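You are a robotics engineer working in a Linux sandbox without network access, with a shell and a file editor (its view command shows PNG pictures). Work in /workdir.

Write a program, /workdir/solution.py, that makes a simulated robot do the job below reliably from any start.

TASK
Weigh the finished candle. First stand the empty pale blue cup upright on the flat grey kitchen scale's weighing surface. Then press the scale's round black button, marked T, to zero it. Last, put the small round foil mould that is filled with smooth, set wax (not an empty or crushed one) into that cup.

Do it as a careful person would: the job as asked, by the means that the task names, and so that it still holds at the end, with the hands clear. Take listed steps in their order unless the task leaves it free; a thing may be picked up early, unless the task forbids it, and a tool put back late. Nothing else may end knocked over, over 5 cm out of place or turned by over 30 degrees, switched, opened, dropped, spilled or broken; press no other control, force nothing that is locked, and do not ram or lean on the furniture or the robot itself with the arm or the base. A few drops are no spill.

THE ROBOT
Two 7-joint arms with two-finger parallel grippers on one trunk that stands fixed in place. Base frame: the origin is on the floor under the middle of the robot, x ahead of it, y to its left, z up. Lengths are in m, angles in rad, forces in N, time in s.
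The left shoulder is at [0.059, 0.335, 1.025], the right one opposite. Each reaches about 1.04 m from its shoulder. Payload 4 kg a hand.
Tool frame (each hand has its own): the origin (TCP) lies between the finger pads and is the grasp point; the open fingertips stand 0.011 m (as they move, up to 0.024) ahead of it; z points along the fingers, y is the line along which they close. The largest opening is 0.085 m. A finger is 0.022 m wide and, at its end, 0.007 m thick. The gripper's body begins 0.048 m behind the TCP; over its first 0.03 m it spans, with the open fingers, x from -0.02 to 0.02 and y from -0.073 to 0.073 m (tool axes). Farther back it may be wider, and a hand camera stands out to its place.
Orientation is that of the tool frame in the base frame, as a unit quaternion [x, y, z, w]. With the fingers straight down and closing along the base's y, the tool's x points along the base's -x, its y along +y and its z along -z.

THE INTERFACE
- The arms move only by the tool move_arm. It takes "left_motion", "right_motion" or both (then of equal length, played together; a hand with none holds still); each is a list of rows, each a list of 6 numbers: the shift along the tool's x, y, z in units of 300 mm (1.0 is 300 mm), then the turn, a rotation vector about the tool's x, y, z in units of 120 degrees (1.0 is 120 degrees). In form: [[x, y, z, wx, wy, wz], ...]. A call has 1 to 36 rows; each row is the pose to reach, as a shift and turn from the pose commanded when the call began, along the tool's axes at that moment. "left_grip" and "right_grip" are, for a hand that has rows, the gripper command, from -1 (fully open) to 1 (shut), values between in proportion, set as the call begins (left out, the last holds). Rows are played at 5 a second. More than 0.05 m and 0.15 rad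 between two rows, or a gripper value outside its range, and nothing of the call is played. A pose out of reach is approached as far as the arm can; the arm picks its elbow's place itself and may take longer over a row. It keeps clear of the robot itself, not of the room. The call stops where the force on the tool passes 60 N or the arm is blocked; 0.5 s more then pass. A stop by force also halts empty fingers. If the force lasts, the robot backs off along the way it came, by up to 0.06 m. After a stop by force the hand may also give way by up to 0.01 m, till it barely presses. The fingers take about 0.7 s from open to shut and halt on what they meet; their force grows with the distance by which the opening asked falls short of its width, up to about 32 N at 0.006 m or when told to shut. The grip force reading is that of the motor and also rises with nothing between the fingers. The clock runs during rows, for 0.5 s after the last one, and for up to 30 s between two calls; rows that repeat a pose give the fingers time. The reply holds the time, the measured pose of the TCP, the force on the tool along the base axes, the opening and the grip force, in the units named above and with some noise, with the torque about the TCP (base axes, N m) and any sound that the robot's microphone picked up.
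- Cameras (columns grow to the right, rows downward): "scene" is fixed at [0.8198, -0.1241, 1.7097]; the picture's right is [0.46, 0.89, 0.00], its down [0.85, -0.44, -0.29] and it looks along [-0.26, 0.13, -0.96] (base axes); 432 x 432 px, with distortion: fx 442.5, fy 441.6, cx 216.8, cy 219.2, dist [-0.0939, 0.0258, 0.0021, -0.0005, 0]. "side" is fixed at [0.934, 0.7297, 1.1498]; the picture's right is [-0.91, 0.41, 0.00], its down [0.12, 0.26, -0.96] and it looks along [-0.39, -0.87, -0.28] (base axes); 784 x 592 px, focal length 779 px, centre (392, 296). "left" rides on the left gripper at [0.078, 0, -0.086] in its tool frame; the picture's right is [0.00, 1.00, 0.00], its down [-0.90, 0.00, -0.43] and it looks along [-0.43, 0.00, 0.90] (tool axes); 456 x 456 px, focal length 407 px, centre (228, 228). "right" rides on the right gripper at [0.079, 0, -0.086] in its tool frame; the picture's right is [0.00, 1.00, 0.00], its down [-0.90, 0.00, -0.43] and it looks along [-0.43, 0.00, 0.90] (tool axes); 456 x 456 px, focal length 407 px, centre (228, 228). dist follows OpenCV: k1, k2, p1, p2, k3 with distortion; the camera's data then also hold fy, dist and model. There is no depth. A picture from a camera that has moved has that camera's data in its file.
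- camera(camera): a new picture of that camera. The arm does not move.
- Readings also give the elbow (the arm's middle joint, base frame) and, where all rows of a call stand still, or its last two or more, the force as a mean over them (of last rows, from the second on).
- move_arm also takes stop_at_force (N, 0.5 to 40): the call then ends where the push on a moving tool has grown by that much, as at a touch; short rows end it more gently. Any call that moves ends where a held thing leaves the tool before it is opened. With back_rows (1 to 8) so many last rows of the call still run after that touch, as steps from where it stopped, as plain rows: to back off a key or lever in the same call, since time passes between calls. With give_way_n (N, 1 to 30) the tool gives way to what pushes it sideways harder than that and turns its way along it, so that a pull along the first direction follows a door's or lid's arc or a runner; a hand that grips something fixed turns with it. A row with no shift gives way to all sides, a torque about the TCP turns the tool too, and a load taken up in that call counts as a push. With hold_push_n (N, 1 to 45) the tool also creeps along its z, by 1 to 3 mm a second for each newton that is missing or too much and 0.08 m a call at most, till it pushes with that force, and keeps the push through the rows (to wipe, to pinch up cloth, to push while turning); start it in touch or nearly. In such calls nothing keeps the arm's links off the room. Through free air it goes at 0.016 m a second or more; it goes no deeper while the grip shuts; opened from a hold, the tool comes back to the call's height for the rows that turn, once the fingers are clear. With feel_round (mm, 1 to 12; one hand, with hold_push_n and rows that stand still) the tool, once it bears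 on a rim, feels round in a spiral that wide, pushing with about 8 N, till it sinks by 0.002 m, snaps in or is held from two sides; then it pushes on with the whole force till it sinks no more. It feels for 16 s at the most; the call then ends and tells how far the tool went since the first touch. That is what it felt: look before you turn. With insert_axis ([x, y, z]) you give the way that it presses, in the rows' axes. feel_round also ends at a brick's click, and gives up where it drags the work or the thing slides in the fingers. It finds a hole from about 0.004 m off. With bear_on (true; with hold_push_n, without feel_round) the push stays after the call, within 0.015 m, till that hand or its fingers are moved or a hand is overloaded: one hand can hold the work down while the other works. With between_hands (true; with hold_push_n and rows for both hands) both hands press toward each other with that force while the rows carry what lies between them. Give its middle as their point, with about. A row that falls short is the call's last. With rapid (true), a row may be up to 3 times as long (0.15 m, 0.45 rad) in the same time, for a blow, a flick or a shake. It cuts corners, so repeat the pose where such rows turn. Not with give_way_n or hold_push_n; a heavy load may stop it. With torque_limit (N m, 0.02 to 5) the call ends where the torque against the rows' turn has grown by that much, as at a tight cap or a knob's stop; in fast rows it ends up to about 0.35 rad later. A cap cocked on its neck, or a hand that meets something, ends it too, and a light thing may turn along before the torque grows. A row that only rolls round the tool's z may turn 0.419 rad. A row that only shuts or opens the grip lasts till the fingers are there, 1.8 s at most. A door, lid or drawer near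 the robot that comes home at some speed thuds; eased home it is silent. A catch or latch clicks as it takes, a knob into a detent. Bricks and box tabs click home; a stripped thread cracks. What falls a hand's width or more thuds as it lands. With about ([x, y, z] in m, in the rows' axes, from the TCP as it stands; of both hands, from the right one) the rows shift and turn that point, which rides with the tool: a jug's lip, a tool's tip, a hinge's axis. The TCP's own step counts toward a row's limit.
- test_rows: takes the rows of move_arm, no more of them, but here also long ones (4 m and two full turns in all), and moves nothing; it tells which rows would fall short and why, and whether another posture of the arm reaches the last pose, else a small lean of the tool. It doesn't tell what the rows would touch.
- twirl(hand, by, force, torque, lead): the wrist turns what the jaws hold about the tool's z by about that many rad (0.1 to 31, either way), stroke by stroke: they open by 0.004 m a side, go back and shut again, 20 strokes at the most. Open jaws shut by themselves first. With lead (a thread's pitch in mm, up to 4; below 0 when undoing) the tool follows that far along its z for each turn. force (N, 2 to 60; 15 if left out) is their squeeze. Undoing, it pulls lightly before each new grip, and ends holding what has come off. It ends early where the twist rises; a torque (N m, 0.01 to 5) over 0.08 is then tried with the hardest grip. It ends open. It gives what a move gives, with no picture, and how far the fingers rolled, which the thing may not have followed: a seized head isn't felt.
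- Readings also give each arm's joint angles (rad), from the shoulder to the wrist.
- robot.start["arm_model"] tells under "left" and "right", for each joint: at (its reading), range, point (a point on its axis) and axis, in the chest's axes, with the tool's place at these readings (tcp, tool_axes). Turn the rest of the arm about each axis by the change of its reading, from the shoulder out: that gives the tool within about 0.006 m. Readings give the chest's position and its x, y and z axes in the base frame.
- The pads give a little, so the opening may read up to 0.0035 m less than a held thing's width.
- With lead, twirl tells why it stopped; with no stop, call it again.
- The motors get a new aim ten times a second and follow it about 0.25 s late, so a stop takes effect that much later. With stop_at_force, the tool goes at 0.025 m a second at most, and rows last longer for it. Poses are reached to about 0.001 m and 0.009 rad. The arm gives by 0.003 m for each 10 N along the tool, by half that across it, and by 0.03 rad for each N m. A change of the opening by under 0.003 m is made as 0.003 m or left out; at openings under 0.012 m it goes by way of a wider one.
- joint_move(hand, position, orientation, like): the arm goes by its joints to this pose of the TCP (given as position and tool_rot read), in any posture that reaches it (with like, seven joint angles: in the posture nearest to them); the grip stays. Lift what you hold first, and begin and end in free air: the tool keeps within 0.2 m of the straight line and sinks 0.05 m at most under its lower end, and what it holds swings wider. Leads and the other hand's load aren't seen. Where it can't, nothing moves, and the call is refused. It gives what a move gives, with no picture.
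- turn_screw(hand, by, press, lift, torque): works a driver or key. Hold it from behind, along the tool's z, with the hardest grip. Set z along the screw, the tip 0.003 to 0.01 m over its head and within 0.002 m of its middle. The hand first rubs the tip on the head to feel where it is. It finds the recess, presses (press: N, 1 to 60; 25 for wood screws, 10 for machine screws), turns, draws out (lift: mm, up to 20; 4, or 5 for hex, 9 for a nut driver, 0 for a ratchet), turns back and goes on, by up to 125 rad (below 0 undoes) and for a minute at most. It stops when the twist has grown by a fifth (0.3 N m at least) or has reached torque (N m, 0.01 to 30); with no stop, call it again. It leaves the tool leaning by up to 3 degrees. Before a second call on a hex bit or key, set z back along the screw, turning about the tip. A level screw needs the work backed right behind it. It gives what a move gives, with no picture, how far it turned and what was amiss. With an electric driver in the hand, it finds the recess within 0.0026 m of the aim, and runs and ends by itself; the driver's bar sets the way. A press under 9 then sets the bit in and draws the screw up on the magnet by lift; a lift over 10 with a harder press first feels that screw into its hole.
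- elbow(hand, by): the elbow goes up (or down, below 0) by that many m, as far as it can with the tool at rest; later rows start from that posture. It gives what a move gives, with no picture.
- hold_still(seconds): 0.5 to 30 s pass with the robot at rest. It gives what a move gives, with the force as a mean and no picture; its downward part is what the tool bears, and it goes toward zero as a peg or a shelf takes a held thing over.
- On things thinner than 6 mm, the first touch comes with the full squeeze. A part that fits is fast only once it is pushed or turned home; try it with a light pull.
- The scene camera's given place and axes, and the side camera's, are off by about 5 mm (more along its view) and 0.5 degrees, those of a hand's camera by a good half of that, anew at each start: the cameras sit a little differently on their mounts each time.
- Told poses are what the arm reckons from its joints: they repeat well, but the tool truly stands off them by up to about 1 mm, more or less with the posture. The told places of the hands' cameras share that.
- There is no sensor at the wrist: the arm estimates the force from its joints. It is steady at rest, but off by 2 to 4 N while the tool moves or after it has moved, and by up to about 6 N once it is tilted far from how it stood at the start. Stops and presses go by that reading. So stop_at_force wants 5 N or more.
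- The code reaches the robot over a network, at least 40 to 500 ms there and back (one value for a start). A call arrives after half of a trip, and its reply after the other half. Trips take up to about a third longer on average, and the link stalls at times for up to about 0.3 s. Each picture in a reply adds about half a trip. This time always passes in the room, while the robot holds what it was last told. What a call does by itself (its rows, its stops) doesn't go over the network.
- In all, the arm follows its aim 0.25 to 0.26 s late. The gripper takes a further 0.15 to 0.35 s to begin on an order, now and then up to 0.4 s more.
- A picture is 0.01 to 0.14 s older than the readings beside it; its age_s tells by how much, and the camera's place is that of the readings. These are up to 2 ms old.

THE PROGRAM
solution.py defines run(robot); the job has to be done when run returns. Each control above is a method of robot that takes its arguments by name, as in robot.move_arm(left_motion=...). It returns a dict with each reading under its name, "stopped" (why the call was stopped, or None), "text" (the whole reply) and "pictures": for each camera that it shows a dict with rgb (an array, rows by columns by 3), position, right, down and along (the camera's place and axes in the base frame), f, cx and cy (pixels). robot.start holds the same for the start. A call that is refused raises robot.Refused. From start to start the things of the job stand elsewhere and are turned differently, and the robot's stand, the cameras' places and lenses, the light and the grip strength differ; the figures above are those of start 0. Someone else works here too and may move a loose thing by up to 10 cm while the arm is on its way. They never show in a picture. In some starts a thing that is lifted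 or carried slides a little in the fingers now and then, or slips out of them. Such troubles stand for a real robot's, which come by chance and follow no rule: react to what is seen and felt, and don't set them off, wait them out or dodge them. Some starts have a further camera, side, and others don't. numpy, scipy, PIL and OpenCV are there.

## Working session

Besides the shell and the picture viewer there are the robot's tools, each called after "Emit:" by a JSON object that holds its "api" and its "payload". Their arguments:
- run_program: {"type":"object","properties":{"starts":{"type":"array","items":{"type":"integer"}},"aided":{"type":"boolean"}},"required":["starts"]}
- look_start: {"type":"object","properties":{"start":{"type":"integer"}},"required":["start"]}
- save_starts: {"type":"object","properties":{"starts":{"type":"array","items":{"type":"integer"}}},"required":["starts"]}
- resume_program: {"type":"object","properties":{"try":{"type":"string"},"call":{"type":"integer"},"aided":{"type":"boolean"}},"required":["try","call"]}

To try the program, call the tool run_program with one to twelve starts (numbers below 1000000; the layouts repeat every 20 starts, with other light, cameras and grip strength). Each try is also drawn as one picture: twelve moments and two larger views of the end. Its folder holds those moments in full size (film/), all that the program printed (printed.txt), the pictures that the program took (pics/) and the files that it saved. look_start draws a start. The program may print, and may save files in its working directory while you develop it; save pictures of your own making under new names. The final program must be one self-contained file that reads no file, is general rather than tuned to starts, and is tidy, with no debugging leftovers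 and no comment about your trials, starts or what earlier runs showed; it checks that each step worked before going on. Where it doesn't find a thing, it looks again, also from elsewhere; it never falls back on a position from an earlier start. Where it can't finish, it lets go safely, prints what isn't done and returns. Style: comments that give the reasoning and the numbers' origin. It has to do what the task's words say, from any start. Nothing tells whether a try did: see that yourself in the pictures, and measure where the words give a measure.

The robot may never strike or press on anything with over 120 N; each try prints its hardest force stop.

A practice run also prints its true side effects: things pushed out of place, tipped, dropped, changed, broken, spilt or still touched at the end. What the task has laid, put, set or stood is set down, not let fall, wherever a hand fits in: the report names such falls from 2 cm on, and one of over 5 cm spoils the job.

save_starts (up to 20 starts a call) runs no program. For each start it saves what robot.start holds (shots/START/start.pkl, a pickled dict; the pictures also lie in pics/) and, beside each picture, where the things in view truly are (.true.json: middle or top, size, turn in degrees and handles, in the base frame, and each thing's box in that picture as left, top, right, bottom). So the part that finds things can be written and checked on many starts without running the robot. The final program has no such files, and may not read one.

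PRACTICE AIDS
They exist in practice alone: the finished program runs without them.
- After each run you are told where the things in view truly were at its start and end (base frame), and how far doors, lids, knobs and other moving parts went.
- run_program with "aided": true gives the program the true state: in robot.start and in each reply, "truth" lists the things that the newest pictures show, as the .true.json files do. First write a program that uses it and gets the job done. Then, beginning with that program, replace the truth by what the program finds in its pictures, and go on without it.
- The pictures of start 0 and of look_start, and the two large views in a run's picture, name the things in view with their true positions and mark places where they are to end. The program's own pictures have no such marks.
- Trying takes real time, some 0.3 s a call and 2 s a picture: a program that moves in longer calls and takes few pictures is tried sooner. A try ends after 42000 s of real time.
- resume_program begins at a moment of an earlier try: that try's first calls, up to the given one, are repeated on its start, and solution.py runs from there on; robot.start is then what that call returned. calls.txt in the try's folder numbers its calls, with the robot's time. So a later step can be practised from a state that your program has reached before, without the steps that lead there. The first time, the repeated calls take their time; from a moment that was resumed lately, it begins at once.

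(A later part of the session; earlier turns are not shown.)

```bash
cd /workdir && cat src/p4_job.py
```

```text
# ======================================================================
# The job
# ======================================================================

# `see` finds a circle of this radius that lies `top` above the thing's foot.
# `clear` back from the grasp, the fingertips are just above the thing.
# `narrow` is the opening in which they come down round it, `hold` the one asked
# for to hold it: just under its width, as both things are flimsy.
Thing = namedtuple("Thing", "name see radius top clear narrow hold")
CUP = Thing("cup", see_cup, CUP_R, CUP_H, 0.033, FULL_OPENING, 0.073)
MOULD = Thing("wax-filled mould", see_mould, WAX_R, WAX_H, 0.021, 0.052, 0.036)
OVERTURNED = MOULD._replace(see=see_overturned, top=MOULD_H / 2)
Grasp = namedtuple("Grasp", "thing position rotation")

TOUCH = 8.0           # the force reading wanders by up to 4 N while the arm moves
CARRY_GAP = 0.016     # a carried thing passes this far above the scale or the cup's rim
SAFE_HEIGHT = 0.13    # with the TCP this far above the table, all passes over the cup on the scale
# The leaning fingertips' low corner then stays 2 mm off the table, and the
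# mould sits near that corner, where the pads cover most of its height.
MOULD_TIP_H, MOULD_BEHIND = 0.0065, 0.005
HOLDER_DEPTH = 0.014  # any deeper, and the cup's taper leaves the fingers no room to open
MOST_SETBACKS = 12


class Job:
    def __init__(self, robot):
        self.robot = robot
        self.hands = [Hand(robot, side) for side in ("left", "right")]
        self.hand = None
        self.grasp = None  # what the hand holds, and where it took it
        self.scale = None
        self.table, self.table_measured = BENCH_HEIGHT, False
        self.last_seen = {}
        self.mould_touched = False  # from then on it may lie any way up
        self.cup = None  # the middle of its rim, while it stands on the weighing surface
        self.tared = self.filled = False

    # ---- Finding things ----

    def scene(self):
        return View(self.robot.camera(camera="scene")["pictures"]["scene"])

    def support(self, place):
        """The height of what a thing at this place stands on."""
        return self.table + SCALE_H * (self.scale.outside(place) < 0)

    def resting(self, place, height):
        """The point this far above the table or the scale at this place."""
        return np.array([*place[:2], self.support(place) + height])

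    def with_scale(self, view):
        """Things may stand on the scale as well as on the table."""
        view.paint(view.ground, self.scale.corners(0, SCALE_HALF), 1)
        return view

    def scene_hints(self, view, thing):
        centre = np.array([*self.scale.centre[:2], self.table + thing.top])
        discs = find_discs(self.with_scale(view), pale_blue(view), centre, 0.5, thing.radius, 0.45)
        return [place for _, place in discs if view.stands_free(place, thing.radius)]

    def begin(self):
        """Clear the fixed camera's view, and take the hand on the side where the things stand."""
        for hand in self.hands:
            hand.park()
        ahead = np.array([0.65, 0.0, BENCH_HEIGHT + SCALE_H])  # the middle of what the arms reach
        view = self.scene()
        self.scale = spot_scale(view, ahead, 0.7) or Scale(ahead, 0.0)
        self.last_seen = {thing.name: place for thing in (CUP, MOULD)
                          for place in self.scene_hints(view, thing)[:1]}
        on_left = sum(place[1] - self.scale.centre[1] for place in self.last_seen.values()) >= 0
        self.use_hand(self.hands[0 if on_left else 1])

    def use_hand(self, hand):
        self.hand = hand
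        hand.turn_camera_outward()

    def sweep(self, height):
        """Places that tile the reachable table for the hand camera."""
        for x, ys in ((0.58, (-0.3, -0.1, 0.1, 0.3)), (0.76, (0.3, 0.1, -0.1, -0.3))):
            for y in ys:
                place = np.array([x, y, height])
                if level_distance(place, self.hand.shoulder) < 0.92:
                    yield place

    def views_of_scale(self):
        """Views from above in which the scale is measured anew; glare moves with the camera."""
        offsets = np.array([[-0.02, 0, 0], [-0.02, 0.06, 0], [-0.07, 0, 0], [-0.02, -0.06, 0]])
        for place in [*(self.scale.centre + offsets), *self.sweep(self.scale.centre[2])]:
            view = self.hand.look_from_above(place, 0.37)
            scale = see_scale(view, place)
            if scale is not None:
                if not self.table_measured:
                    self.table = scale.centre[2] - SCALE_H
                self.scale = scale
                yield view

    def inspect(self):
        """Note what stands on the scale; tells whether its display reads zero, None if unreadable."""
        seen = False
        for view in self.views_of_scale():
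            seen = True
            rim = see_cup(view, self.scale.point(PAN_AT) + CUP_H * UP, 0.10)
            if rim is None or np.abs(self.scale.local(rim) - PAN_AT).max() > PAN_HALF - CUP_R:
                self.cup, self.tared, self.filled = None, False, False
                return None
            self.cup = self.last_seen[CUP.name] = rim
            self.filled = cup_holds_mould(view, rim)
            zero = reads_zero(view, self.scale)
            if zero is not None or self.tared:
                return zero
        if not seen:
            raise Upset("the scale isn't to be seen")
        return None

    def without_print(self, view):
        """Leave out what might pass for glitter: the scale's lettering and the cup on it."""
        for at, half in ((DISPLAY_AT, DISPLAY_HALF), (BUTTON_AT, BUTTON_R), (BRAND_AT, BRAND_HALF)):
            view.hide(self.scale.corners(at, half))
        view.hide(circle(self.cup, CUP_R))
        return self.with_scale(view)

    def spot(self, thing, view, near, half):
        """The thing's place in this view, whether it stands on the table or on the scale."""
        view = self.without_print(view) if thing is OVERTURNED else self.with_scale(view)
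        place = thing.see(view, self.resting(near, thing.top), half)
        if place is not None and self.support(place) != self.support(near):
            place = thing.see(view, view.at_height(place, self.support(place) + thing.top), 0.01)
        if place is not None:
            self.last_seen[thing.name] = place
        return place

    def hints(self, thing):
        """Where to look for it: where it last was, what the fixed camera offers, everywhere."""
        last = self.last_seen.get(thing.name)
        if last is not None:
            yield last
        self.hand.park()
        yield from self.scene_hints(self.scene(), thing)[:3]
        places = list(self.sweep(self.table + thing.top))
        yield from places if last is None else sorted(places, key=lambda place: level_distance(place, last))

    def find(self, thing):
        """The thing as it lies, and its place."""
        for hint in self.hints(thing):
            if level_distance(hint, self.hand.shoulder) > 0.98:
                continue
            view = self.hand.look_from_above(hint, 0.32)
            place = self.spot(thing, view, hint, 0.15)
            if place is not None:
                return thing, place
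            if thing is MOULD and self.mould_touched:
                patch = see_foil(self.without_print(view), self.resting(hint, MOULD_H), 0.15)
                # Foil farther off than it can have rolled is some other mould.
                if patch and level_distance(patch[0], self.last_seen[MOULD.name]) < 0.2:
                    found = self.examine_tumbled(patch[0])
                    if found:
                        return found
        raise Upset(f"the {thing.name} isn't to be seen")

    # ---- A mould that has tumbled ----

    def examine_tumbled(self, near):
        """Look straight down on it; if it doesn't lie flat, make it so."""
        view = self.hand.look_from_above(near, 0.22)
        for thing in (MOULD, OVERTURNED):
            place = self.spot(thing, view, near, 0.04)
            # With its middle just off the scale, it is leaning on the scale's edge.
            if place is not None and not 0 < self.scale.outside(place) < 0.8 * MOULD_R:
                return thing, place
        patch = see_foil(view, self.resting(near, MOULD_R), 0.04)
        if patch is None:
            return None
        self.topple(view, *patch)
        raise Upset(f"the {MOULD.name} had to be laid flat")

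    def topple(self, view, middle, width, heading):
        """Push it over toward free, level ground, from the wax's side if there is a choice."""
        hand, on_edge = self.hand, width < 1.6 * MOULD_R
        face = middle - MOULD_H / 2 * unit(heading)
        aslant = hand.look_from_above(middle - 0.09 * unit(heading), 0.24)
        wax_behind = aslant.mean(pale_blue(aslant), face + np.outer(np.linspace(-0.01, 0.01, 9), UP)) > 0.5

        def merit(way):
            bed = circle(middle + (MOULD_R + MOULD_H / 2) * way, MOULD_R)
            free = (self.support(bed) == self.support(middle)) & (level_distance(bed, self.cup) > CUP_R)
            wax_up = (way @ unit(heading) > 0) == wax_behind
            return free.mean() + view.mean(view.ground, bed + 0.01 * way) + 0.1 * wax_up

        way = max(unit(heading + np.arange(0, 2 * math.pi, math.pi if on_edge else math.pi / 4)), key=merit)
        start = self.resting(middle, 0.0) - 0.03 * way
        _, rotation = self.choose_grip(MOULD, start + WAX_H * UP)
        # Push with the leading corner of the shut fingertips, lest it spin: high
        # up if it stands on its edge, else just above the scale on which it leans.
        tips = box_corners((-PAD_HALF_WIDTH, PAD_HALF_WIDTH), (-0.007, 0.007), (tip_ahead(0.0),)) @ rotation.T
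        start -= max(tips, key=lambda corner: corner @ way) * [1, 1, 0]
        start[2] += (0.029 if on_edge else SCALE_H + 0.004) - tips[:, 2].min()
        hand.go(start - 0.06 * rotation[:, 2], rotation, opening=0.0)
        hand.go(start, rotation, 0.01, stop_at_force=TOUCH)
        self.last_seen[MOULD.name] = middle + MOULD_R * way
        hand.glide(start + 0.045 * way, rotation, 0.005, stop_at_force=TOUCH)

    # ---- Picking up ----

    def grasp_point(self, thing, place, rotation):
        if thing is CUP:
            # The pads then cover the rim and the top 2 cm of the wall.
            return place + 0.010 * rotation[:, 2]
        tips = place + (MOULD_TIP_H - thing.top) * UP + MOULD_BEHIND * np.cross(UP, rotation[:, 1])
        return tips - tip_ahead(2 * MOULD_R) * rotation[:, 2]

    def room(self, thing, place, rotation):
        """The least gap between the hand at this grasp and the scale, its button or the cup on it."""
        corners = np.array([*finger_boxes(thing.narrow), *HAND_BOXES])
        between = (corners[:, :, None] + corners[:, None]) / 2  # corners and points midway between them
        points = self.grasp_point(thing, place, rotation) + between.reshape(-1, 3) @ rotation.T
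        above_scale = points[:, 2] - self.table - SCALE_H
        gaps = [np.maximum(level_distance(points, self.scale.point(BUTTON_AT)) - BUTTON_R, above_scale)]
        if self.scale.outside(place) > 0:
            gaps.append(np.maximum(self.scale.outside(points), above_scale))
        if thing is not CUP:
            above = points[:, 2] - self.cup[2]
            beside = level_distance(points, self.cup) - CUP_R - CUP_TAPER * np.minimum(above, 0)
            gaps.append(np.maximum(beside, above))
        return np.min(gaps)

    def choose_grip(self, thing, place):
        """Lean and tool axes nearest to straight out from the shoulder that leave the hand room."""
        hand, pan = self.hand, self.scale.point(PAN_AT) + 0.10 * UP
        least_lean = hand.lean_for(hand.heading_to(pan), pan)  # the thing is to stay upright all the way
        choices = []
        for swing in np.arange(-1.5, 1.51, 0.15):
            heading = hand.heading_to(place) + swing
            lean = max(least_lean, hand.lean_for(heading, place + 0.02 * UP))
            rotation = downward(heading, lean)
            room = self.room(thing, place, rotation)
            if lean < MOST_LEAN and room > -0.004:  # the boxes round the hand are that generous
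                choices.append((min(room, 0.008) - 0.001 * abs(swing) - 0.01 * lean, lean, rotation))
        if not choices:
            raise OutOfReach(f"the {hand.side} hand can't get at the {thing.name}")
        return max(choices, key=lambda choice: choice[0])[1:]

    def pick(self, thing):
        """Find and grip it; returns the middle of its foot and the hand's lean."""
        hand = self.hand
        thing, place = self.find(thing)
        lean, rotation = self.choose_grip(thing, place)
        # Close in by stages, looking at each, since it may be pushed meanwhile.
        for back, step in ((0.06, 0.04), (thing.clear, 0.015)):
            for _ in range(4):
                hand.go(self.grasp_point(thing, place, rotation) - back * rotation[:, 2], rotation,
                        step, thing.narrow)
                seen = self.spot(thing, hand.look(), place, 0.06)
                if seen is None or level_distance(seen, place) > 0.025:
                    raise Upset(f"the {thing.name} has been moved")
                shift, place = level_distance(seen, place), seen
                if shift < 0.002:
                    break
            else:
                raise Upset(f"the {thing.name} doesn't stand still")
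        if thing is CUP:
            # Its rim, seen from so near, is the best measure of the table's height.
            self.table += place[2] - CUP_H - self.support(place)
            self.table_measured = True
        else:
            self.mould_touched = True
        hand.go(self.grasp_point(thing, place, rotation), rotation, 0.01, within=0.002, stop_at_force=TOUCH)
        seen = self.spot(thing, hand.look(), place, 0.02)
        if seen is None or level_distance(seen, place) > 0.004:
            raise Upset(f"the {thing.name} isn't between the fingers")
        hand.grip(thing.hold)
        if not hand.holds():
            raise Upset(f"the fingers missed the {thing.name}")
        self.grasp = Grasp(thing, hand.position, rotation)
        return self.resting(seen, 0.0), lean

    def carry(self, position, rotation=None, step=0.025, **options):
        """Move with a thing in the hand, noting where to look for it if it's lost."""
        thing = self.grasp.thing
        try:
            self.hand.go(position, rotation, step, **options)
        finally:
            self.last_seen[thing.name] = self.resting(self.hand.position, thing.top)
        if not self.hand.holds():
            raise Upset(f"the {thing.name} slipped out")

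    # ---- The three steps ----

    def stand_cup(self):
        hand = self.hand
        foot, lean = self.pick(CUP)
        goal = self.resting(self.scale.point(PAN_AT), 0.0)
        foot_in_hand = (foot - hand.position) @ hand.rotation
        self.carry(hand.withdrawn(hand.position[2] + goal[2] + CARRY_GAP - foot[2]), step=0.01)
        rotation = downward(hand.heading_to(goal), lean)
        self.carry(goal + CARRY_GAP * UP - rotation @ foot_in_hand, rotation)
        view = hand.look()
        view.hide(circle(goal + (CARRY_GAP + CUP_H) * UP, CUP_R + 0.003))
        if not scale_is_at(view, self.scale):
            raise Upset("the scale has been moved")
        # Too little force arises to feel the foot land, so go 1.5 mm past that:
        # the tapered cup then merely rides up in the fingers.
        hand.glide(goal - 0.0015 * UP - rotation @ foot_in_hand, rotation, 0.004, stop_at_force=TOUCH)
        hand.grip(FULL_OPENING)
        self.grasp = None
        hand.back_off(0.07, 0.015)

    def press_tare(self):
        hand, button = self.hand, self.resting(self.scale.point(BUTTON_AT), BUTTON_H)
        rotation = hand.facing(button + 0.03 * UP)
        # The leaning fingers touch with the near corner of their tips.
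        corner = rotation @ [0.002 - PAD_HALF_WIDTH, 0, tip_ahead(0.0)]
        hand.go(button - corner - 0.05 * rotation[:, 2], rotation)
        seen = see_button(hand.look(), button)
        if seen is None:
            raise Upset("the button isn't to be seen")
        hand.grip(0.0)
        hand.go(seen - corner + 0.004 * UP, rotation, 0.015, within=0.001)
        # It clicks halfway down its 2 mm. The arm yields 0.3 mm for each N, so
        # a 1 mm step adds 3 N at most, and 2.5 mm more press it gently home.
        at_rest, clicked = hand.reading("ft_force")[2], False
        for _ in range(24):
            if hand.nudge(-0.001 * UP) or hand.reading("ft_force")[2] - at_rest > 45:
                break
            clicked = "click" in str(hand.reply.get("heard"))
            if clicked:
                hand.nudge(-0.0025 * UP)
                break
        hand.go(hand.position + 0.02 * UP, step=0.01, within=0.03)
        hand.back_off(0.07)
        zero = self.inspect()
        self.tared = self.cup is not None and (clicked if zero is None else zero)
        if not self.tared:
            raise Upset("the scale isn't zeroed")

    def put_mould(self):
        hand = self.hand
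        foot, lean = self.pick(MOULD)
        low = self.table + SCALE_H + CARRY_GAP + hand.position[2] - foot[2]
        high = low + CUP_H
        self.carry(hand.withdrawn(low), step=0.01)
        # Carry it no higher than need be: the hand's side nears the cup at 0.14 m.
        rotation = downward(hand.heading_to(self.cup), lean)
        distance = level_distance(hand.position, self.cup)
        if distance > 0.15:
            near = self.cup + (hand.position - self.cup) * 0.14 / distance
            self.carry(np.array([*near[:2], low]), rotation)
            self.carry(np.array([*near[:2], high]), step=0.02)
        else:
            self.carry(hand.withdrawn(high), step=0.02)

        def deepest():
            # Leaning, the holders come nearest to the rim behind them: hence 3 mm forward.
            holder = self.cup - HOLDER_DEPTH * UP + 0.003 * np.cross(UP, rotation[:, 1])
            return holder - (tip_ahead(2 * MOULD_R) - FINGER_END) * rotation[:, 2]

        def above(height):
            return deepest() - (height - deepest()[2]) / math.cos(lean) * rotation[:, 2]

        for look in range(6):
            self.carry(above(high), rotation, within=0.001)
            rim = see_cup(hand.look(), self.cup, 0.02)
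            if rim is None:
                raise Upset("the cup has been moved")
            shift, self.cup = level_distance(rim, self.cup), rim
            if look > 0 and shift < 0.001:
                break
        self.carry(above(deepest()[2] + 0.008), rotation, 0.01, within=0.0007)
        hand.glide(deepest(), rotation, 0.004, stop_at_force=TOUCH)
        self.release_in_cup()

    def release_in_cup(self):
        hand = self.hand
        for play in (0.0035, 0.005, 0.007):
            # The pads spring back by 1 mm a side before they let go. Closing again tells
            # whether it has gone, and frees the holders, which might else lift the cup.
            hand.grip(2 * MOULD_R + play)
            hand.grip(MOULD.hold)
            if not hand.holds():
                self.grasp = None
                hand.back_off(0.07, 0.012)
                return
            hand.nudge(-0.004 * hand.rotation[:, 2])
        raise Upset("the fingers can't open in the cup")

    # ---- The whole ----

    def let_go(self):
        """Rise clear; a thing still in the hand goes back to where it was taken from."""
        hand, height = self.hand, self.table + SAFE_HEIGHT
        grasp, self.grasp = self.grasp, None
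        if hand.position[2] < height:
            hand.glide(hand.withdrawn(height), hand.rotation, 0.015)
        if grasp and hand.holds():
            thing, position, rotation = grasp
            hand.glide(np.array([*position[:2], height]), rotation, 0.025)
            hand.glide(position, rotation, 0.005, stop_at_force=TOUCH)
            hand.grip(thing.narrow)
            self.last_seen[thing.name] = self.resting(position, thing.top)
            hand.glide(hand.withdrawn(height), rotation, 0.015)

    def work(self):
        """Do whichever step is due, as a look at the scale shows, until the mould is in the cup."""
        self.begin()
        for _ in range(MOST_SETBACKS):
            try:
                self.inspect()
                if self.cup is None:
                    self.stand_cup()
                    self.inspect()
                    if self.cup is None:
                        raise Upset("the cup doesn't stand on the weighing surface")
                if not self.tared and not self.filled:
                    self.press_tare()
                if not self.filled:
                    self.put_mould()
                    self.inspect()
                if not self.filled:
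                    raise Upset(f"the {MOULD.name} isn't in the cup")
                break
            except (Upset, self.robot.Refused) as setback:
                print(f"Looking again: {setback}.")
                self.let_go()
                if isinstance(setback, OutOfReach):
                    self.hand.park()
                    self.use_hand(next(hand for hand in self.hands if hand is not self.hand))
        self.hand.park()

    def not_done(self):
        steps = ((self.cup is not None, "standing the cup on the scale"), (self.tared, "zeroing the scale"),
                 (self.filled, "putting the mould into the cup"))
        return [step for done, step in steps if not done]


def run(robot):
    job = Job(robot)
    try:
        job.work()
    except (Upset, robot.Refused) as setback:
        print(f"Stopping: {setback}.")
    print("Not done: " + "; ".join(job.not_done()) + "." if job.not_done() else "Done.")
```

```bash
cd /workdir && cat dev/x_drop.py dev/tap.py dev/lg.py dev/pv.py dev/x_resume.py dev/mk.sh dev/rp.py; for s in 2 5 7 8; do echo "== $s"; ls runs/018_start$s; cat runs/018_start$s/printed.txt | head -80; done
```

```text
MOST_SETBACKS = 40
_put = Job.put_mould
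_state = {'n': 0}
DROPS = 5
def _truth(hand, name='wax-filled'):
    t = hand.reply.get('truth') or []
    if isinstance(t, dict): t = t['things']
    m = [x for x in t if x['name'].startswith(name)]
    return m[0] if m else None
def _p(self):
    if 'rng' not in _state:
        _state['rng'] = np.random.default_rng(int(abs(self.robot.start['pictures']['scene']['position'][0]) * 1e6) + SALT)
    rng = _state['rng']
    if _state['n'] >= DROPS:
        return _put(self)
    hand = self.hand
    foot, lean = self.pick(MOULD)
    _state['n'] += 1
    self.carry(hand.withdrawn(self.table + 0.14))
    while True:
        at = np.array([rng.uniform(-0.13, 0.06), rng.uniform(0.0, 0.12)])
        if rng.random() < 0.5:
            if rng.random() < 0.7: at[1] = 0.085 + rng.uniform(0, 0.014)
            else: at[0] = -0.11 - rng.uniform(0, 0.014)
        p = self.scale.point(at)
        if level_distance(p, self.cup) < 0.075: continue
        rot = hand.facing(p + 0.08 * UP)
        rot = Rotation.from_rotvec(unit(rng.uniform(0, 6.28)) * rng.uniform(0, 0.6)).as_matrix() @ rot
        tcp = np.array([*p[:2], self.table + rng.uniform(0.06, 0.10)]) - 0.02 * rot[:, 2]
        pts = tcp + np.array([*finger_boxes(0.06), *HAND_BOXES]).reshape(-1, 3) @ rot.T
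        if np.min(np.maximum(level_distance(pts, self.cup) - CUP_R, pts[:, 2] - self.cup[2])) > 0.012 and np.linalg.norm(tcp - 0.31 * rot[:, 2] - hand.shoulder) < 0.72: break
    self.carry(np.array([*tcp[:2], self.table + 0.15]), rot)
    self.carry(tcp, rot)
    hand.grip(0.055); hand.grip(0.055)
    m = _truth(hand)
    print('DROP', _state['n'], m and (np.round(self.scale.local(m['centre']) * 1000), m['centre'][2], m['tilt']))
    self.grasp = None
    raise Upset('dropped on purpose')
Job.put_mould = _p
SALT = 0


# ---------------- development wrapper ----------------
import pickle as _pickle, sys as _sys, traceback as _tb
_run = run
class _Tap:
    def __init__(s, robot):
        s.r = robot; s.start = robot.start; s.Refused = robot.Refused; s.log = [('start', {}, robot.start)]
    def __getattr__(s, name):
        f = getattr(s.r, name)
        def call(**k):
            fr = _sys._getframe(1); st = []
            while fr and fr.f_code.co_name != 'run':
                if fr.f_code.co_name not in ('play', 'glide', 'call'): st.append(fr.f_code.co_name)
                fr = fr.f_back
            tag = '/'.join(st[::-1][1:])
            r = f(**k); s.log.append((tag, k, r))
            if name == 'move_arm':
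                h = 'left' if 'left_motion' in k else 'right'
                g = k.get(h + '_grip')
                print(f"{len(s.log)-1:3d} t{r['clock']:.1f} {tag} {h[0]} n{len(k[h+'_motion'])} p{r[h+'_position']} F{r[h+'_ft_force']} w{r[h+'_opening']} {r[h+'_finger_force']}",
                      '' if g is None else f'ask {(1-g)*0.0425:.4f}', r['stopped'] or '', r.get('heard') or '')
            else:
                t = r.get('truth') or []
                if isinstance(t, dict): t = t['things']
                print(f"{len(s.log)-1:3d} {tag} {name} {k}", *[(x['name'][:8], x['centre'], x['tilt']) for x in t if x['name'] in ('weighing cup', 'wax-filled foil mould')])
            return r
        return call
def _spy(name):
    f = globals()[name]
    def g(*a, **k):
        r = f(*a, **k); print('      ', name, np.round(r, 4) if isinstance(r, (np.ndarray, float)) else (np.round(r.centre, 4), round(r.yaw, 3)) if isinstance(r, Scale) else r); return r
    globals()[name] = g
for _n in ('see_cup', 'see_mould', 'see_scale', 'see_button', 'reads_zero', 'roughness', 'measure_mount', 'see_foil', 'see_overturned', 'scale_is_at'): _spy(_n)
CUP = CUP._replace(see=see_cup); MOULD = MOULD._replace(see=see_mould); OVERTURNED = OVERTURNED._replace(see=see_overturned)
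def run(robot):
    t = _Tap(robot)
    import io, contextlib
    buf = io.StringIO()
    with contextlib.redirect_stdout(buf):
        try: _run(t)
        except Exception: _tb.print_exc(file=_sys.stdout)
    _pickle.dump(t.log, open('log.pkl', 'wb')); open('trace.txt', 'w').write(buf.getvalue())
    print(*[l[:170] for l in buf.getvalue().splitlines() if not l[:4].strip().isdigit() and not l.startswith('    ') or 'left the tool' in l or 'thud' in l], sep='\n')
import pickle,sys,numpy as np
run=sys.argv[1]; a,b=int(sys.argv[2]),int(sys.argv[3])
log=pickle.load(open(f'runs/{run}/log.pkl','rb'))
for i,(tag,k,r) in list(enumerate(log))[a:b]:
    t=r.get('truth') or []
    if isinstance(t,dict): t=t['things']
    h='right' if 'right_motion' in k else 'left'
    g=k.get(h+'_grip')
    print(i,r.get('clock'),tag[-25:],r.get(h+'_position'),r.get(h+'_ft_force'),r.get(h+'_opening'),r.get(h+'_finger_force'),None if g is None else round((1-g)*0.0425,4),r.get('heard') or '',r.get('stopped') or '',*[(x['name'][:3],x['centre'],x['tilt']) if 'tilt' in x else x.get('now') for x in t if x['name'] in ('weighing cup','wax-filled foil mould','kitchen scale tare button')])
exec(open('/workdir/dev/rp.py').read())
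run=sys.argv[1]; a,b=int(sys.argv[2]),int(sys.argv[3]); ims=[]
for i,tag,v,th,h in views(run):
    if a<=i<b:
        im=bgr(v); cv2.putText(im,f'{i} {tag[-38:]}',(3,14),0,0.5,(0,255,255),1); ims.append(im)
sheet(ims[:16],'/workdir/dev/z.png',4,400)


_begin = Job.begin
def _b(self):
    t = self.robot.start.get('truth') or []
    if isinstance(t, dict): t = t['things']
    m = [x for x in t if x['name'].startswith('wax-filled')][0]
    self.hand = self.hands[0]
    self.hand.asked = self.hand.opening
    c = [x for x in t if x['name'] == 'weighing cup'][0]
    self.scale = Scale(np.array(c['centre']) + [-0.018, 0, -0.03], 0.0)
    self.table, self.table_measured, self.tared, self.mould_touched = 0.764, True, True, True
    self.last_seen[MOULD.name] = np.array([m['centre'][0] + 0.03, m['centre'][1] - 0.04, 0.776])
Job.begin = _b
_init = Job.__init__
def _i(self, robot):
    for s in ('left', 'right'):
        robot.start['pictures'][s] = robot.camera(camera=s)['pictures'][s]
    _init(self, robot)
Job.__init__ = _i
#!/bin/bash
# mk.sh [dev [extra.py]]
cd /workdir; cat src/p1_head.py src/p2_vision.py src/p3_hand.py src/p4_job.py > solution.py
if [ "$1" = dev ]; then cat $2 dev/tap.py >> solution.py < /dev/null; fi
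python -m pyflakes solution.py 2>/dev/null; python -c "import ast;ast.parse(open('solution.py').read())"; wc -l solution.py
import sys,pickle,json,time,glob,os,numpy as np,cv2
sys.path.insert(0,'/workdir/dev')
exec(''.join(open(f'/workdir/src/{p}.py').read() for p in ('p1_head','p2_vision','p3_hand','p4_job')))
from sheet import sheet
np.set_printoptions(linewidth=200,suppress=True,precision=2)
class Fake: pass
def things(r):
    t=r.get('truth') or []
    if isinstance(t,dict): t=t['things']
    return {x['name']:x for x in t}
def views(run):
    log=pickle.load(open(f'/workdir/runs/{run}/log.pkl','rb')); f=Fake(); f.start=log[0][2]
    hands={}; last=f.start
    for i,(tag,k,r) in enumerate(log):
        if 'left_position' in r: last=r
        c=k.get('camera')
        if c in('left','right'):
            if c not in hands: hands[c]=Hand(f,c)
            h=hands[c]; h.reply=last
            yield i,tag,h.prepare(r['pictures'][c]),things(r),h
def bgr(v): return np.ascontiguousarray(v.rgb[:,:,::-1].astype('uint8'))
def gray3(a,lo,hi): return cv2.cvtColor((np.clip((a-lo)/(hi-lo),0,1)*255).astype('uint8'),cv2.COLOR_GRAY2BGR)
== 2
calls.txt
film
film.png
log.pkl
pics
printed.txt
solution.py
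trace.txt
Looking again: the cup has been moved.
DROP 1 (array([ 51., 113.]), 0.783, 86)
Looking again: dropped on purpose.
Looking again: the wax-filled mould had to be laid flat.
DROP 2 (array([ 96., 239.]), 0.783, 86)
Looking again: dropped on purpose.
Looking again: the wax-filled mould had to be laid flat.
DROP 3 (array([-118.,   95.]), 0.771, 0)
Looking again: dropped on purpose.
DROP 4 (array([ -2., 115.]), 0.783, 86)
Looking again: dropped on purpose.
Looking again: the left hand can't get at the wax-filled mould.
Looking again: the right hand can't get at the wax-filled mould.
Looking again: the left hand can't get at the wax-filled mould.
Looking again: the right hand can't get at the wax-filled mould.
Looking again: the left hand can't get at the wax-filled mould.
Looking again: the wax-filled mould had to be laid flat.
DROP 5 (array([-123.,   85.]), 0.771, 180)
Looking again: dropped on purpose.
Looking again: the wax-filled mould had to be laid flat.
Looking again: the wax-filled mould had to be laid flat.
Looking again: the wax-filled mould had to be laid flat.
Looking again: the wax-filled mould had to be laid flat.
Looking again: the wax-filled mould had to be laid flat.
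Looking again: the wax-filled mould had to be laid flat.
Looking again: the wax-filled mould had to be laid flat.
Looking again: the wax-filled mould had to be laid flat.
Looking again: the wax-filled mould had to be laid flat.
Looking again: the wax-filled mould had to be laid flat.
Looking again: the wax-filled mould had to be laid flat.
Looking again: the wax-filled mould had to be laid flat.
Looking again: the wax-filled mould had to be laid flat.
Looking again: the wax-filled mould had to be laid flat.
Looking again: the wax-filled mould had to be laid flat.
Looking again: the wax-filled mould had to be laid flat.
Looking again: the wax-filled mould had to be laid flat.
Looking again: the wax-filled mould had to be laid flat.
Looking again: the wax-filled mould had to be laid flat.
Looking again: the wax-filled mould had to be laid flat.
Looking again: the wax-filled mould had to be laid flat.
Looking again: the wax-filled mould had to be laid flat.
Looking again: the wax-filled mould had to be laid flat.
Looking again: the wax-filled mould had to be laid flat.
Looking again: the wax-filled mould had to be laid flat.
Looking again: the wax-filled mould had to be laid flat.
Not done: putting the mould into the cup.
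== 5
calls.txt
film
film.png
log.pkl
pics
printed.txt
solution.py
trace.txt
DROP 1 (array([  2., 104.]), 0.78, 31)
Looking again: dropped on purpose.
Looking again: the wax-filled mould has been moved.
Looking again: the wax-filled mould isn't between the fingers.
Looking again: the wax-filled mould has been moved.
Looking again: the wax-filled mould isn't between the fingers.
Looking again: the wax-filled mould isn't between the fingers.
Looking again: the wax-filled mould isn't between the fingers.
Looking again: the wax-filled mould isn't between the fingers.
Looking again: the wax-filled mould isn't between the fingers.
Looking again: the wax-filled mould isn't between the fingers.
Looking again: the wax-filled mould isn't between the fingers.
Looking again: the wax-filled mould isn't between the fingers.
Looking again: the wax-filled mould has been moved.
Looking again: the wax-filled mould isn't between the fingers.
DROP 2 (array([-165.,   95.]), 0.783, 86)
Looking again: dropped on purpose.
Looking again: the wax-filled mould had to be laid flat.
DROP 3 (array([-47., 138.]), 0.771, 180)
Looking again: dropped on purpose.
DROP 4 (array([-72.,  76.]), 0.789, 180)
Looking again: dropped on purpose.
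DROP 5 (array([-115.,  105.]), 0.771, 180)
Looking again: dropped on purpose.
Done.
== 7
calls.txt
film
film.png
log.pkl
pics
printed.txt
solution.py
trace.txt
DROP 1 (array([-97.,  66.]), 0.789, 0)
Looking again: dropped on purpose.
DROP 2 (array([-101.,   22.]), 0.789, 0)
Looking again: dropped on purpose.
DROP 3 (array([-36., 112.]), 0.771, 0)
Looking again: dropped on purpose.
DROP 4 (array([-119.,  106.]), 0.783, 86)
Looking again: dropped on purpose.
Looking again: the wax-filled mould had to be laid flat.
DROP 5 (array([ 20., 106.]), 0.771, 180)
Looking again: dropped on purpose.
Looking again: the move was stopped: stopped in row 4 (left hand): the arm was blocked; the commanded pose is now the measured one.
Looking again: the hand doesn't reach its place.
Done.
== 8
calls.txt
film
film.png
log.pkl
pics
printed.txt
solution.py
trace.txt
DROP 1 None
Looking again: dropped on purpose.
DROP 2 (array([-95.,  20.]), 0.789, 180)
Looking again: dropped on purpose.
Looking again: the wax-filled mould isn't to be seen.
Looking again: the wax-filled mould isn't to be seen.
Looking again: the wax-filled mould isn't to be seen.
Looking again: the wax-filled mould isn't to be seen.
Looking again: the wax-filled mould isn't to be seen.
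Looking again: the wax-filled mould isn't to be seen.
Looking again: the wax-filled mould isn't to be seen.
Looking again: the wax-filled mould isn't to be seen.
Looking again: the wax-filled mould isn't to be seen.
Looking again: the wax-filled mould isn't to be seen.
Looking again: the wax-filled mould had to be laid flat.
Looking again: the wax-filled mould isn't to be seen.
Looking again: the wax-filled mould isn't to be seen.
Looking again: the wax-filled mould isn't to be seen.
Looking again: the wax-filled mould isn't to be seen.
Looking again: the wax-filled mould isn't to be seen.
Looking again: the wax-filled mould had to be laid flat.
Looking again: the wax-filled mould isn't to be seen.
Looking again: the wax-filled mould isn't to be seen.
Looking again: the wax-filled mould isn't to be seen.
Looking again: the wax-filled mould isn't to be seen.
Looking again: the wax-filled mould isn't to be seen.
Looking again: the wax-filled mould isn't to be seen.
Looking again: the wax-filled mould isn't to be seen.
Looking again: the wax-filled mould had to be laid flat.
Looking again: the wax-filled mould isn't to be seen.
Looking again: the wax-filled mould isn't to be seen.
Looking again: the wax-filled mould isn't to be seen.
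Looking again: the wax-filled mould isn't to be seen.
Looking again: the wax-filled mould isn't to be seen.
Looking again: the wax-filled mould isn't to be seen.
Looking again: the wax-filled mould had to be laid flat.
Looking again: the wax-filled mould isn't to be seen.
Looking again: the wax-filled mould isn't to be seen.
Looking again: the wax-filled mould isn't to be seen.
Looking again: the wax-filled mould isn't to be seen.
Looking again: the wax-filled mould isn't to be seen.
Looking again: the wax-filled mould isn't to be seen.
Not done: putting the mould into the cup.
```

```bash
cd /workdir && grep -n "DROP 5" -A 70 runs/018_start7/trace.txt | cut -c1-230
```

```text
238:DROP 5 (array([ 20., 106.]), 0.771, 180)
239-Looking again: dropped on purpose.
240-134 t213.9 let_go l n4 p[0.7537, 0.0446, 0.8934] F[-1.9, -1.0, -1.8] w0.0547 0.1   
241-135 t216.3 inspect/views_of_scale/look_from_above/go l n9 p[0.7018, -0.0336, 1.0392] F[1.0, 0.0, 0.0] w0.0849 0.1 ask 0.0850  
242-136 inspect/views_of_scale/look_from_above/look camera {'camera': 'left'} ('weighing', [0.768, -0.05, 0.812], 0) ('wax-fill', [0.77, 0.056, 0.771], 180)
243-       see_button None
244-       see_button [ 0.6643 -0.1045  0.7835]
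245-       see_scale (array([ 0.7501, -0.0498,  0.7805]), np.float64(6.286))
246-       see_cup [ 0.7684 -0.0494  0.8425]
247-       roughness 0.013
248-       reads_zero True
249-137 t218.5 _p/put_mould/pick/find/look_from_above/go l n7 p[0.7313, 0.0585, 0.9807] F[-1.3, -0.7, 0.3] w0.0849 0.0 ask 0.0850  
250-138 _p/put_mould/pick/find/look_from_above/look camera {'camera': 'left'} ('weighing', [0.768, -0.05, 0.812], 0) ('wax-fill', [0.77, 0.056, 0.771], 180)
251-       see_mould None
252-       see_foil (array([0.7706    , 0.05505   , 0.77795004]), np.float64(0.0392), 3.141592653589793)
253-139 t220.5 _p/put_mould/pick/find/examine_tumbled/look_from_above/go l n6 p[0.7399, 0.0673, 0.8861] F[-0.1, -3.6, 0.4] w0.0849 0.1 ask 0.0850  
254-140 _p/put_mould/pick/find/examine_tumbled/look_from_above/look camera {'camera': 'left'} ('weighing', [0.768, -0.05, 0.812], 0) ('wax-fill', [0.77, 0.056, 0.771], 180)
255-       see_mould None
256-       see_foil (array([0.7706    , 0.05505   , 0.77095004]), np.float64(0.0406), 3.141592653589793)
257-       see_overturned [0.7706 0.055  0.771 ]
258-141 t224.8 _p/put_mould/pick/go l n18 p[0.7704, 0.0974, 0.8378] F[-1.7, -2.9, 1.5] w0.052 0.1 ask 0.0520  
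259-142 _p/put_mould/pick/look camera {'camera': 'left'} ('weighing', [0.768, -0.05, 0.812], 0) ('wax-fill', [0.77, 0.056, 0.771], 180)
260-       see_foil (array([0.7702    , 0.05465   , 0.77095004]), np.float64(0.042), 3.141592653589793)
261-       see_overturned [0.7702 0.0546 0.771 ]
262-143 t226.7 _p/put_mould/pick/go l n6 p[0.7702, 0.0751, 0.8046] F[-0.9, -1.3, 1.3] w0.052 0.1 ask 0.0520  
263-144 _p/put_mould/pick/look camera {'camera': 'left'} ('weighing', [0.768, -0.05, 0.812], 0) ('wax-fill', [0.77, 0.056, 0.771], 180)
264-       see_foil (array([0.77015001, 0.0553    , 0.77095004]), np.float64(0.04157787551879883), 0.7853981633974483)
265-       see_overturned [0.7702 0.0553 0.771 ]
266-145 t228.8 _p/put_mould/pick/go l n6 p[0.7704, 0.0625, 0.788] F[-2.2, -1.3, 1.9] w0.052 0.0   
267-146 _p/put_mould/pick/look camera {'camera': 'left'} ('weighing', [0.768, -0.05, 0.812], 0) ('wax-fill', [0.77, 0.056, 0.771], 180)
268-       see_foil (array([0.77020001, 0.0557    , 0.77095004]), np.float64(0.042), 1.5707963267948966)
269-       see_overturned [0.7702 0.0557 0.771 ]
270-147 t230.8 _p/put_mould/pick/grip l n3 p[0.7705, 0.0626, 0.7894] F[-3.5, -2.4, 3.4] w0.038 18.2 ask 0.0360  
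271-148 t233.2 _p/put_mould/carry/go l n9 p[0.7712, 0.0863, 0.8224] F[-0.3, -2.0, 1.9] w0.038 18.0   
272-149 t235.3 _p/put_mould/carry/go l n8 p[0.7709, 0.1295, 0.883] F[-1.8, -3.0, 1.8] w0.038 18.1   
273-150 t239.1 _p/put_mould/carry/go l n16 p[0.7371, -0.0321, 0.8842] F[0.0, -0.7, 0.9] w0.038 18.2   
274-151 _p/put_mould/look camera {'camera': 'left'} ('weighing', [0.768, -0.05, 0.812], 0) ('wax-fill', [0.743, -0.036, 0.866], 179)
275-       see_cup [ 0.7691 -0.0496  0.8422]
276-152 t240.4 _p/put_mould/carry/go l n3 p[0.7371, -0.032, 0.8831] F[-1.2, -2.4, 1.4] w0.038 18.5   
277-153 _p/put_mould/look camera {'camera': 'left'} ('weighing', [0.768, -0.05, 0.812], 0) ('wax-fill', [0.743, -0.036, 0.865], 179)
278-       see_cup [ 0.7692 -0.0499  0.8423]
279-154 t243.2 _p/put_mould/carry/go l n10 p[0.7635, -0.0477, 0.8571] F[-1.6, -0.9, 12.1] w0.038 5.0   
280-155 t244.7 _p/put_mould/carry/go l n4 p[0.7634, -0.0475, 0.8565] F[-1.2, -1.7, 21.5] w0.038 4.8   
281-156 t246.6 _p/put_mould/carry/go l n4 p[0.7648, -0.048, 0.8582] F[-2.8, -2.0, 3.9] w0.038 4.9  stopped in row 4 (left hand): the arm was blocked; the commanded pose is now the measured one 
282-Looking again: the move was stopped: stopped in row 4 (left hand): the arm was blocked; the commanded pose is now the measured one.
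283-157 t248.6 let_go l n7 p[0.7411, -0.0349, 0.8911] F[-0.5, -2.6, 0.8] w0.038 18.2   
284-158 t252.3 let_go l n16 p[0.7697, 0.0625, 0.8937] F[0.3, -2.2, 1.3] w0.038 18.6   
285-159 t259.7 let_go l n34 p[0.772, 0.063, 0.7906] F[-0.4, -2.0, 3.9] w0.038 18.4   
286-160 t261.3 let_go/grip l n3 p[0.7714, 0.0628, 0.7896] F[-2.0, -3.4, 1.7] w0.052 0.1 ask 0.0520  
287-161 t265.0 let_go l n15 p[0.7708, 0.137, 0.8938] F[-0.5, -2.4, 0.6] w0.052 0.1   
288-162 t268.8 inspect/views_of_scale/look_from_above/go l n16 p[0.7031, -0.0332, 1.0399] F[-2.1, -2.2, 1.7] w0.0851 0.0 ask 0.0850  
289-163 inspect/views_of_scale/look_from_above/look camera {'camera': 'left'}
290-       see_button None
291-       see_button [ 0.6644 -0.1046  0.7838]
292-       see_scale (array([ 0.7502, -0.0499,  0.7808]), np.float64(6.285))
293-       see_cup [ 0.7813 -0.0571  0.843 ]
294-       roughness 0.0125
295-       reads_zero True
296-164 t270.9 _p/put_mould/pick/find/look_from_above/go l n7 p[0.7393, 0.0737, 0.9802] F[-1.3, -4.7, 0.8] w0.0851 0.0 ask 0.0850  
297-165 _p/put_mould/pick/find/look_from_above/look camera {'camera': 'left'}
298-       see_mould None
299-       see_foil (array([0.7711    , 0.05515   , 0.77795004]), np.float64(0.0406), 3.141592653589793)
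300-166 t272.9 _p/put_mould/pick/find/examine_tumbled/look_from_above/go l n6 p[0.7402, 0.0677, 0.887] F[-1.9, -0.7, 0.9] w0.0851 0.0 ask 0.0850  
301-167 _p/put_mould/pick/find/examine_tumbled/look_from_above/look camera {'camera': 'left'}
302-       see_mould None
303-       see_foil (array([0.7711    , 0.0548    , 0.77095004]), np.float64(0.0406), 3.141592653589793)
304-       see_overturned [0.7711 0.0548 0.771 ]
305-168 t277.2 _p/put_mould/pick/go l n18 p[0.7713, 0.0986, 0.8358] F[0.5, -2.6, 1.7] w0.052 0.0 ask 0.0520  
306-169 _p/put_mould/pick/look camera {'camera': 'left'}
307-       see_foil (array([0.77092616, 0.05469078, 0.77095004]), np.float64(0.04202296714782715), 0.1243550004878402)
308-       see_overturned [0.7709 0.0547 0.771 ]
```

```bash
cd /workdir && grep -n "DROP 1" -A 60 runs/018_start5/trace.txt | cut -c1-230
```

```text
82:DROP 1 (array([  2., 104.]), 0.78, 31)
83-Looking again: dropped on purpose.
84- 52 t86.7 let_go l n4 p[0.6948, 0.0514, 0.8938] F[-0.7, -2.0, -2.3] w0.0552 0.1   
85- 53 t89.1 inspect/views_of_scale/look_from_above/go l n9 p[0.6544, -0.0344, 1.0389] F[-0.8, -1.5, -2.5] w0.0852 0.1 ask 0.0850  
86- 54 inspect/views_of_scale/look_from_above/look camera {'camera': 'left'} ('weighing', [0.718, -0.051, 0.812], 0) ('wax-fill', [0.704, 0.053, 0.78], 31)
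87-       see_button None
88-       see_button [ 0.6155 -0.1052  0.7833]
89-       see_scale (array([ 0.7016, -0.0507,  0.7803]), np.float64(6.282))
90-       see_cup [ 0.7197 -0.0508  0.8423]
91-       roughness 0.0157
92-       reads_zero False
93- 55 t91.2 _p/pick/find/look_from_above/go l n7 p[0.6718, 0.062, 0.9849] F[-0.8, -0.8, -2.4] w0.0852 0.1 ask 0.0850  
94- 56 _p/pick/find/look_from_above/look camera {'camera': 'left'} ('weighing', [0.718, -0.051, 0.812], 0) ('wax-fill', [0.704, 0.053, 0.78], 31)
95-       roughness 0.0255
96-       see_mould [0.7055 0.0541 0.776 ]
97- 57 t95.3 _p/pick/go l n17 p[0.707, 0.0838, 0.8439] F[-1.1, -0.8, -0.7] w0.0523 0.1 ask 0.0520  
98- 58 _p/pick/look camera {'camera': 'left'} ('weighing', [0.718, -0.051, 0.812], 0) ('wax-fill', [0.704, 0.053, 0.78], 31)
99-       roughness 0.0203
100-       see_mould [0.704  0.0537 0.776 ]
101- 59 t97.2 _p/pick/go l n6 p[0.7046, 0.0672, 0.808] F[-1.3, -1.0, 0.9] w0.0523 0.1 ask 0.0520  
102- 60 _p/pick/look camera {'camera': 'left'} ('weighing', [0.718, -0.051, 0.812], 0) ('wax-fill', [0.704, 0.053, 0.78], 31)
103-       see_mould None
104-Looking again: the wax-filled mould has been moved.
105- 61 t100.4 let_go l n12 p[0.7062, 0.1069, 0.8942] F[-1.0, -0.9, -1.9] w0.0523 0.1   
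106- 62 t104.3 inspect/views_of_scale/look_from_above/go l n16 p[0.6535, -0.0332, 1.0392] F[-1.3, -0.8, -2.3] w0.0852 0.0 ask 0.0850  
107- 63 inspect/views_of_scale/look_from_above/look camera {'camera': 'left'} ('weighing', [0.718, -0.051, 0.812], 0) ('wax-fill', [0.704, 0.053, 0.78], 31)
108-       see_button None
109-       see_button [ 0.6155 -0.1055  0.7833]
110-       see_scale (array([ 0.7016, -0.0512,  0.7803]), np.float64(6.282))
111-       see_cup [ 0.7198 -0.0513  0.8424]
112-       roughness 0.0159
113-       reads_zero False
114- 64 t106.4 _p/pick/find/look_from_above/go l n7 p[0.6749, 0.0668, 0.9856] F[-2.3, -1.2, -1.5] w0.0852 0.1 ask 0.0850  
115- 65 _p/pick/find/look_from_above/look camera {'camera': 'left'} ('weighing', [0.718, -0.051, 0.812], 0) ('wax-fill', [0.704, 0.053, 0.78], 31)
116-       roughness 0.0249
117-       see_mould [0.7056 0.0541 0.776 ]
118- 66 t110.5 _p/pick/go l n17 p[0.7068, 0.0839, 0.8435] F[0.4, -1.7, -0.7] w0.0523 0.0 ask 0.0520  
119- 67 _p/pick/look camera {'camera': 'left'} ('weighing', [0.718, -0.051, 0.812], 0) ('wax-fill', [0.704, 0.053, 0.78], 31)
120-       roughness 0.02
121-       see_mould [0.7038 0.0538 0.776 ]
122- 68 t112.4 _p/pick/go l n6 p[0.7041, 0.0674, 0.8088] F[-0.8, -0.6, 0.6] w0.0523 0.1 ask 0.0520  
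123- 69 _p/pick/look camera {'camera': 'left'} ('weighing', [0.718, -0.051, 0.812], 0) ('wax-fill', [0.704, 0.053, 0.78], 31)
124-       roughness 0.0231
125-       see_mould [0.7041 0.0538 0.776 ]
126- 70 t114.4 _p/pick/go l n6 p[0.7048, 0.0581, 0.7897] F[-1.6, -0.7, 0.0] w0.0523 0.0   
127- 71 _p/pick/look camera {'camera': 'left'} ('weighing', [0.718, -0.051, 0.812], 0) ('wax-fill', [0.704, 0.053, 0.78], 31)
128-       see_mould None
129-Looking again: the wax-filled mould isn't between the fingers.
130- 72 t117.9 let_go l n14 p[0.7069, 0.1061, 0.8937] F[-0.7, 0.0, -0.3] w0.0523 0.0   
131- 73 t121.7 inspect/views_of_scale/look_from_above/go l n16 p[0.6542, -0.0349, 1.0393] F[-1.5, -1.2, -3.5] w0.0852 0.1 ask 0.0850  
132- 74 inspect/views_of_scale/look_from_above/look camera {'camera': 'left'} ('weighing', [0.718, -0.051, 0.812], 0) ('wax-fill', [0.704, 0.053, 0.78], 31)
133-       see_button None
134-       see_button [ 0.6155 -0.1054  0.7832]
135-       see_scale (array([ 0.7015, -0.051 ,  0.7802]), np.float64(6.282))
136-       see_cup [ 0.7197 -0.051   0.8422]
137-       roughness 0.0149
138-       reads_zero False
139- 75 t123.8 _p/pick/find/look_from_above/go l n7 p[0.6738, 0.0678, 0.9856] F[-2.8, -2.7, -1.0] w0.0852 0.0 ask 0.0850  
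140- 76 _p/pick/find/look_from_above/look camera {'camera': 'left'} ('weighing', [0.718, -0.051, 0.812], 0) ('wax-fill', [0.704, 0.053, 0.78], 31)
141-       roughness 0.0252
142-       see_mould [0.7057 0.054  0.776 ]
```

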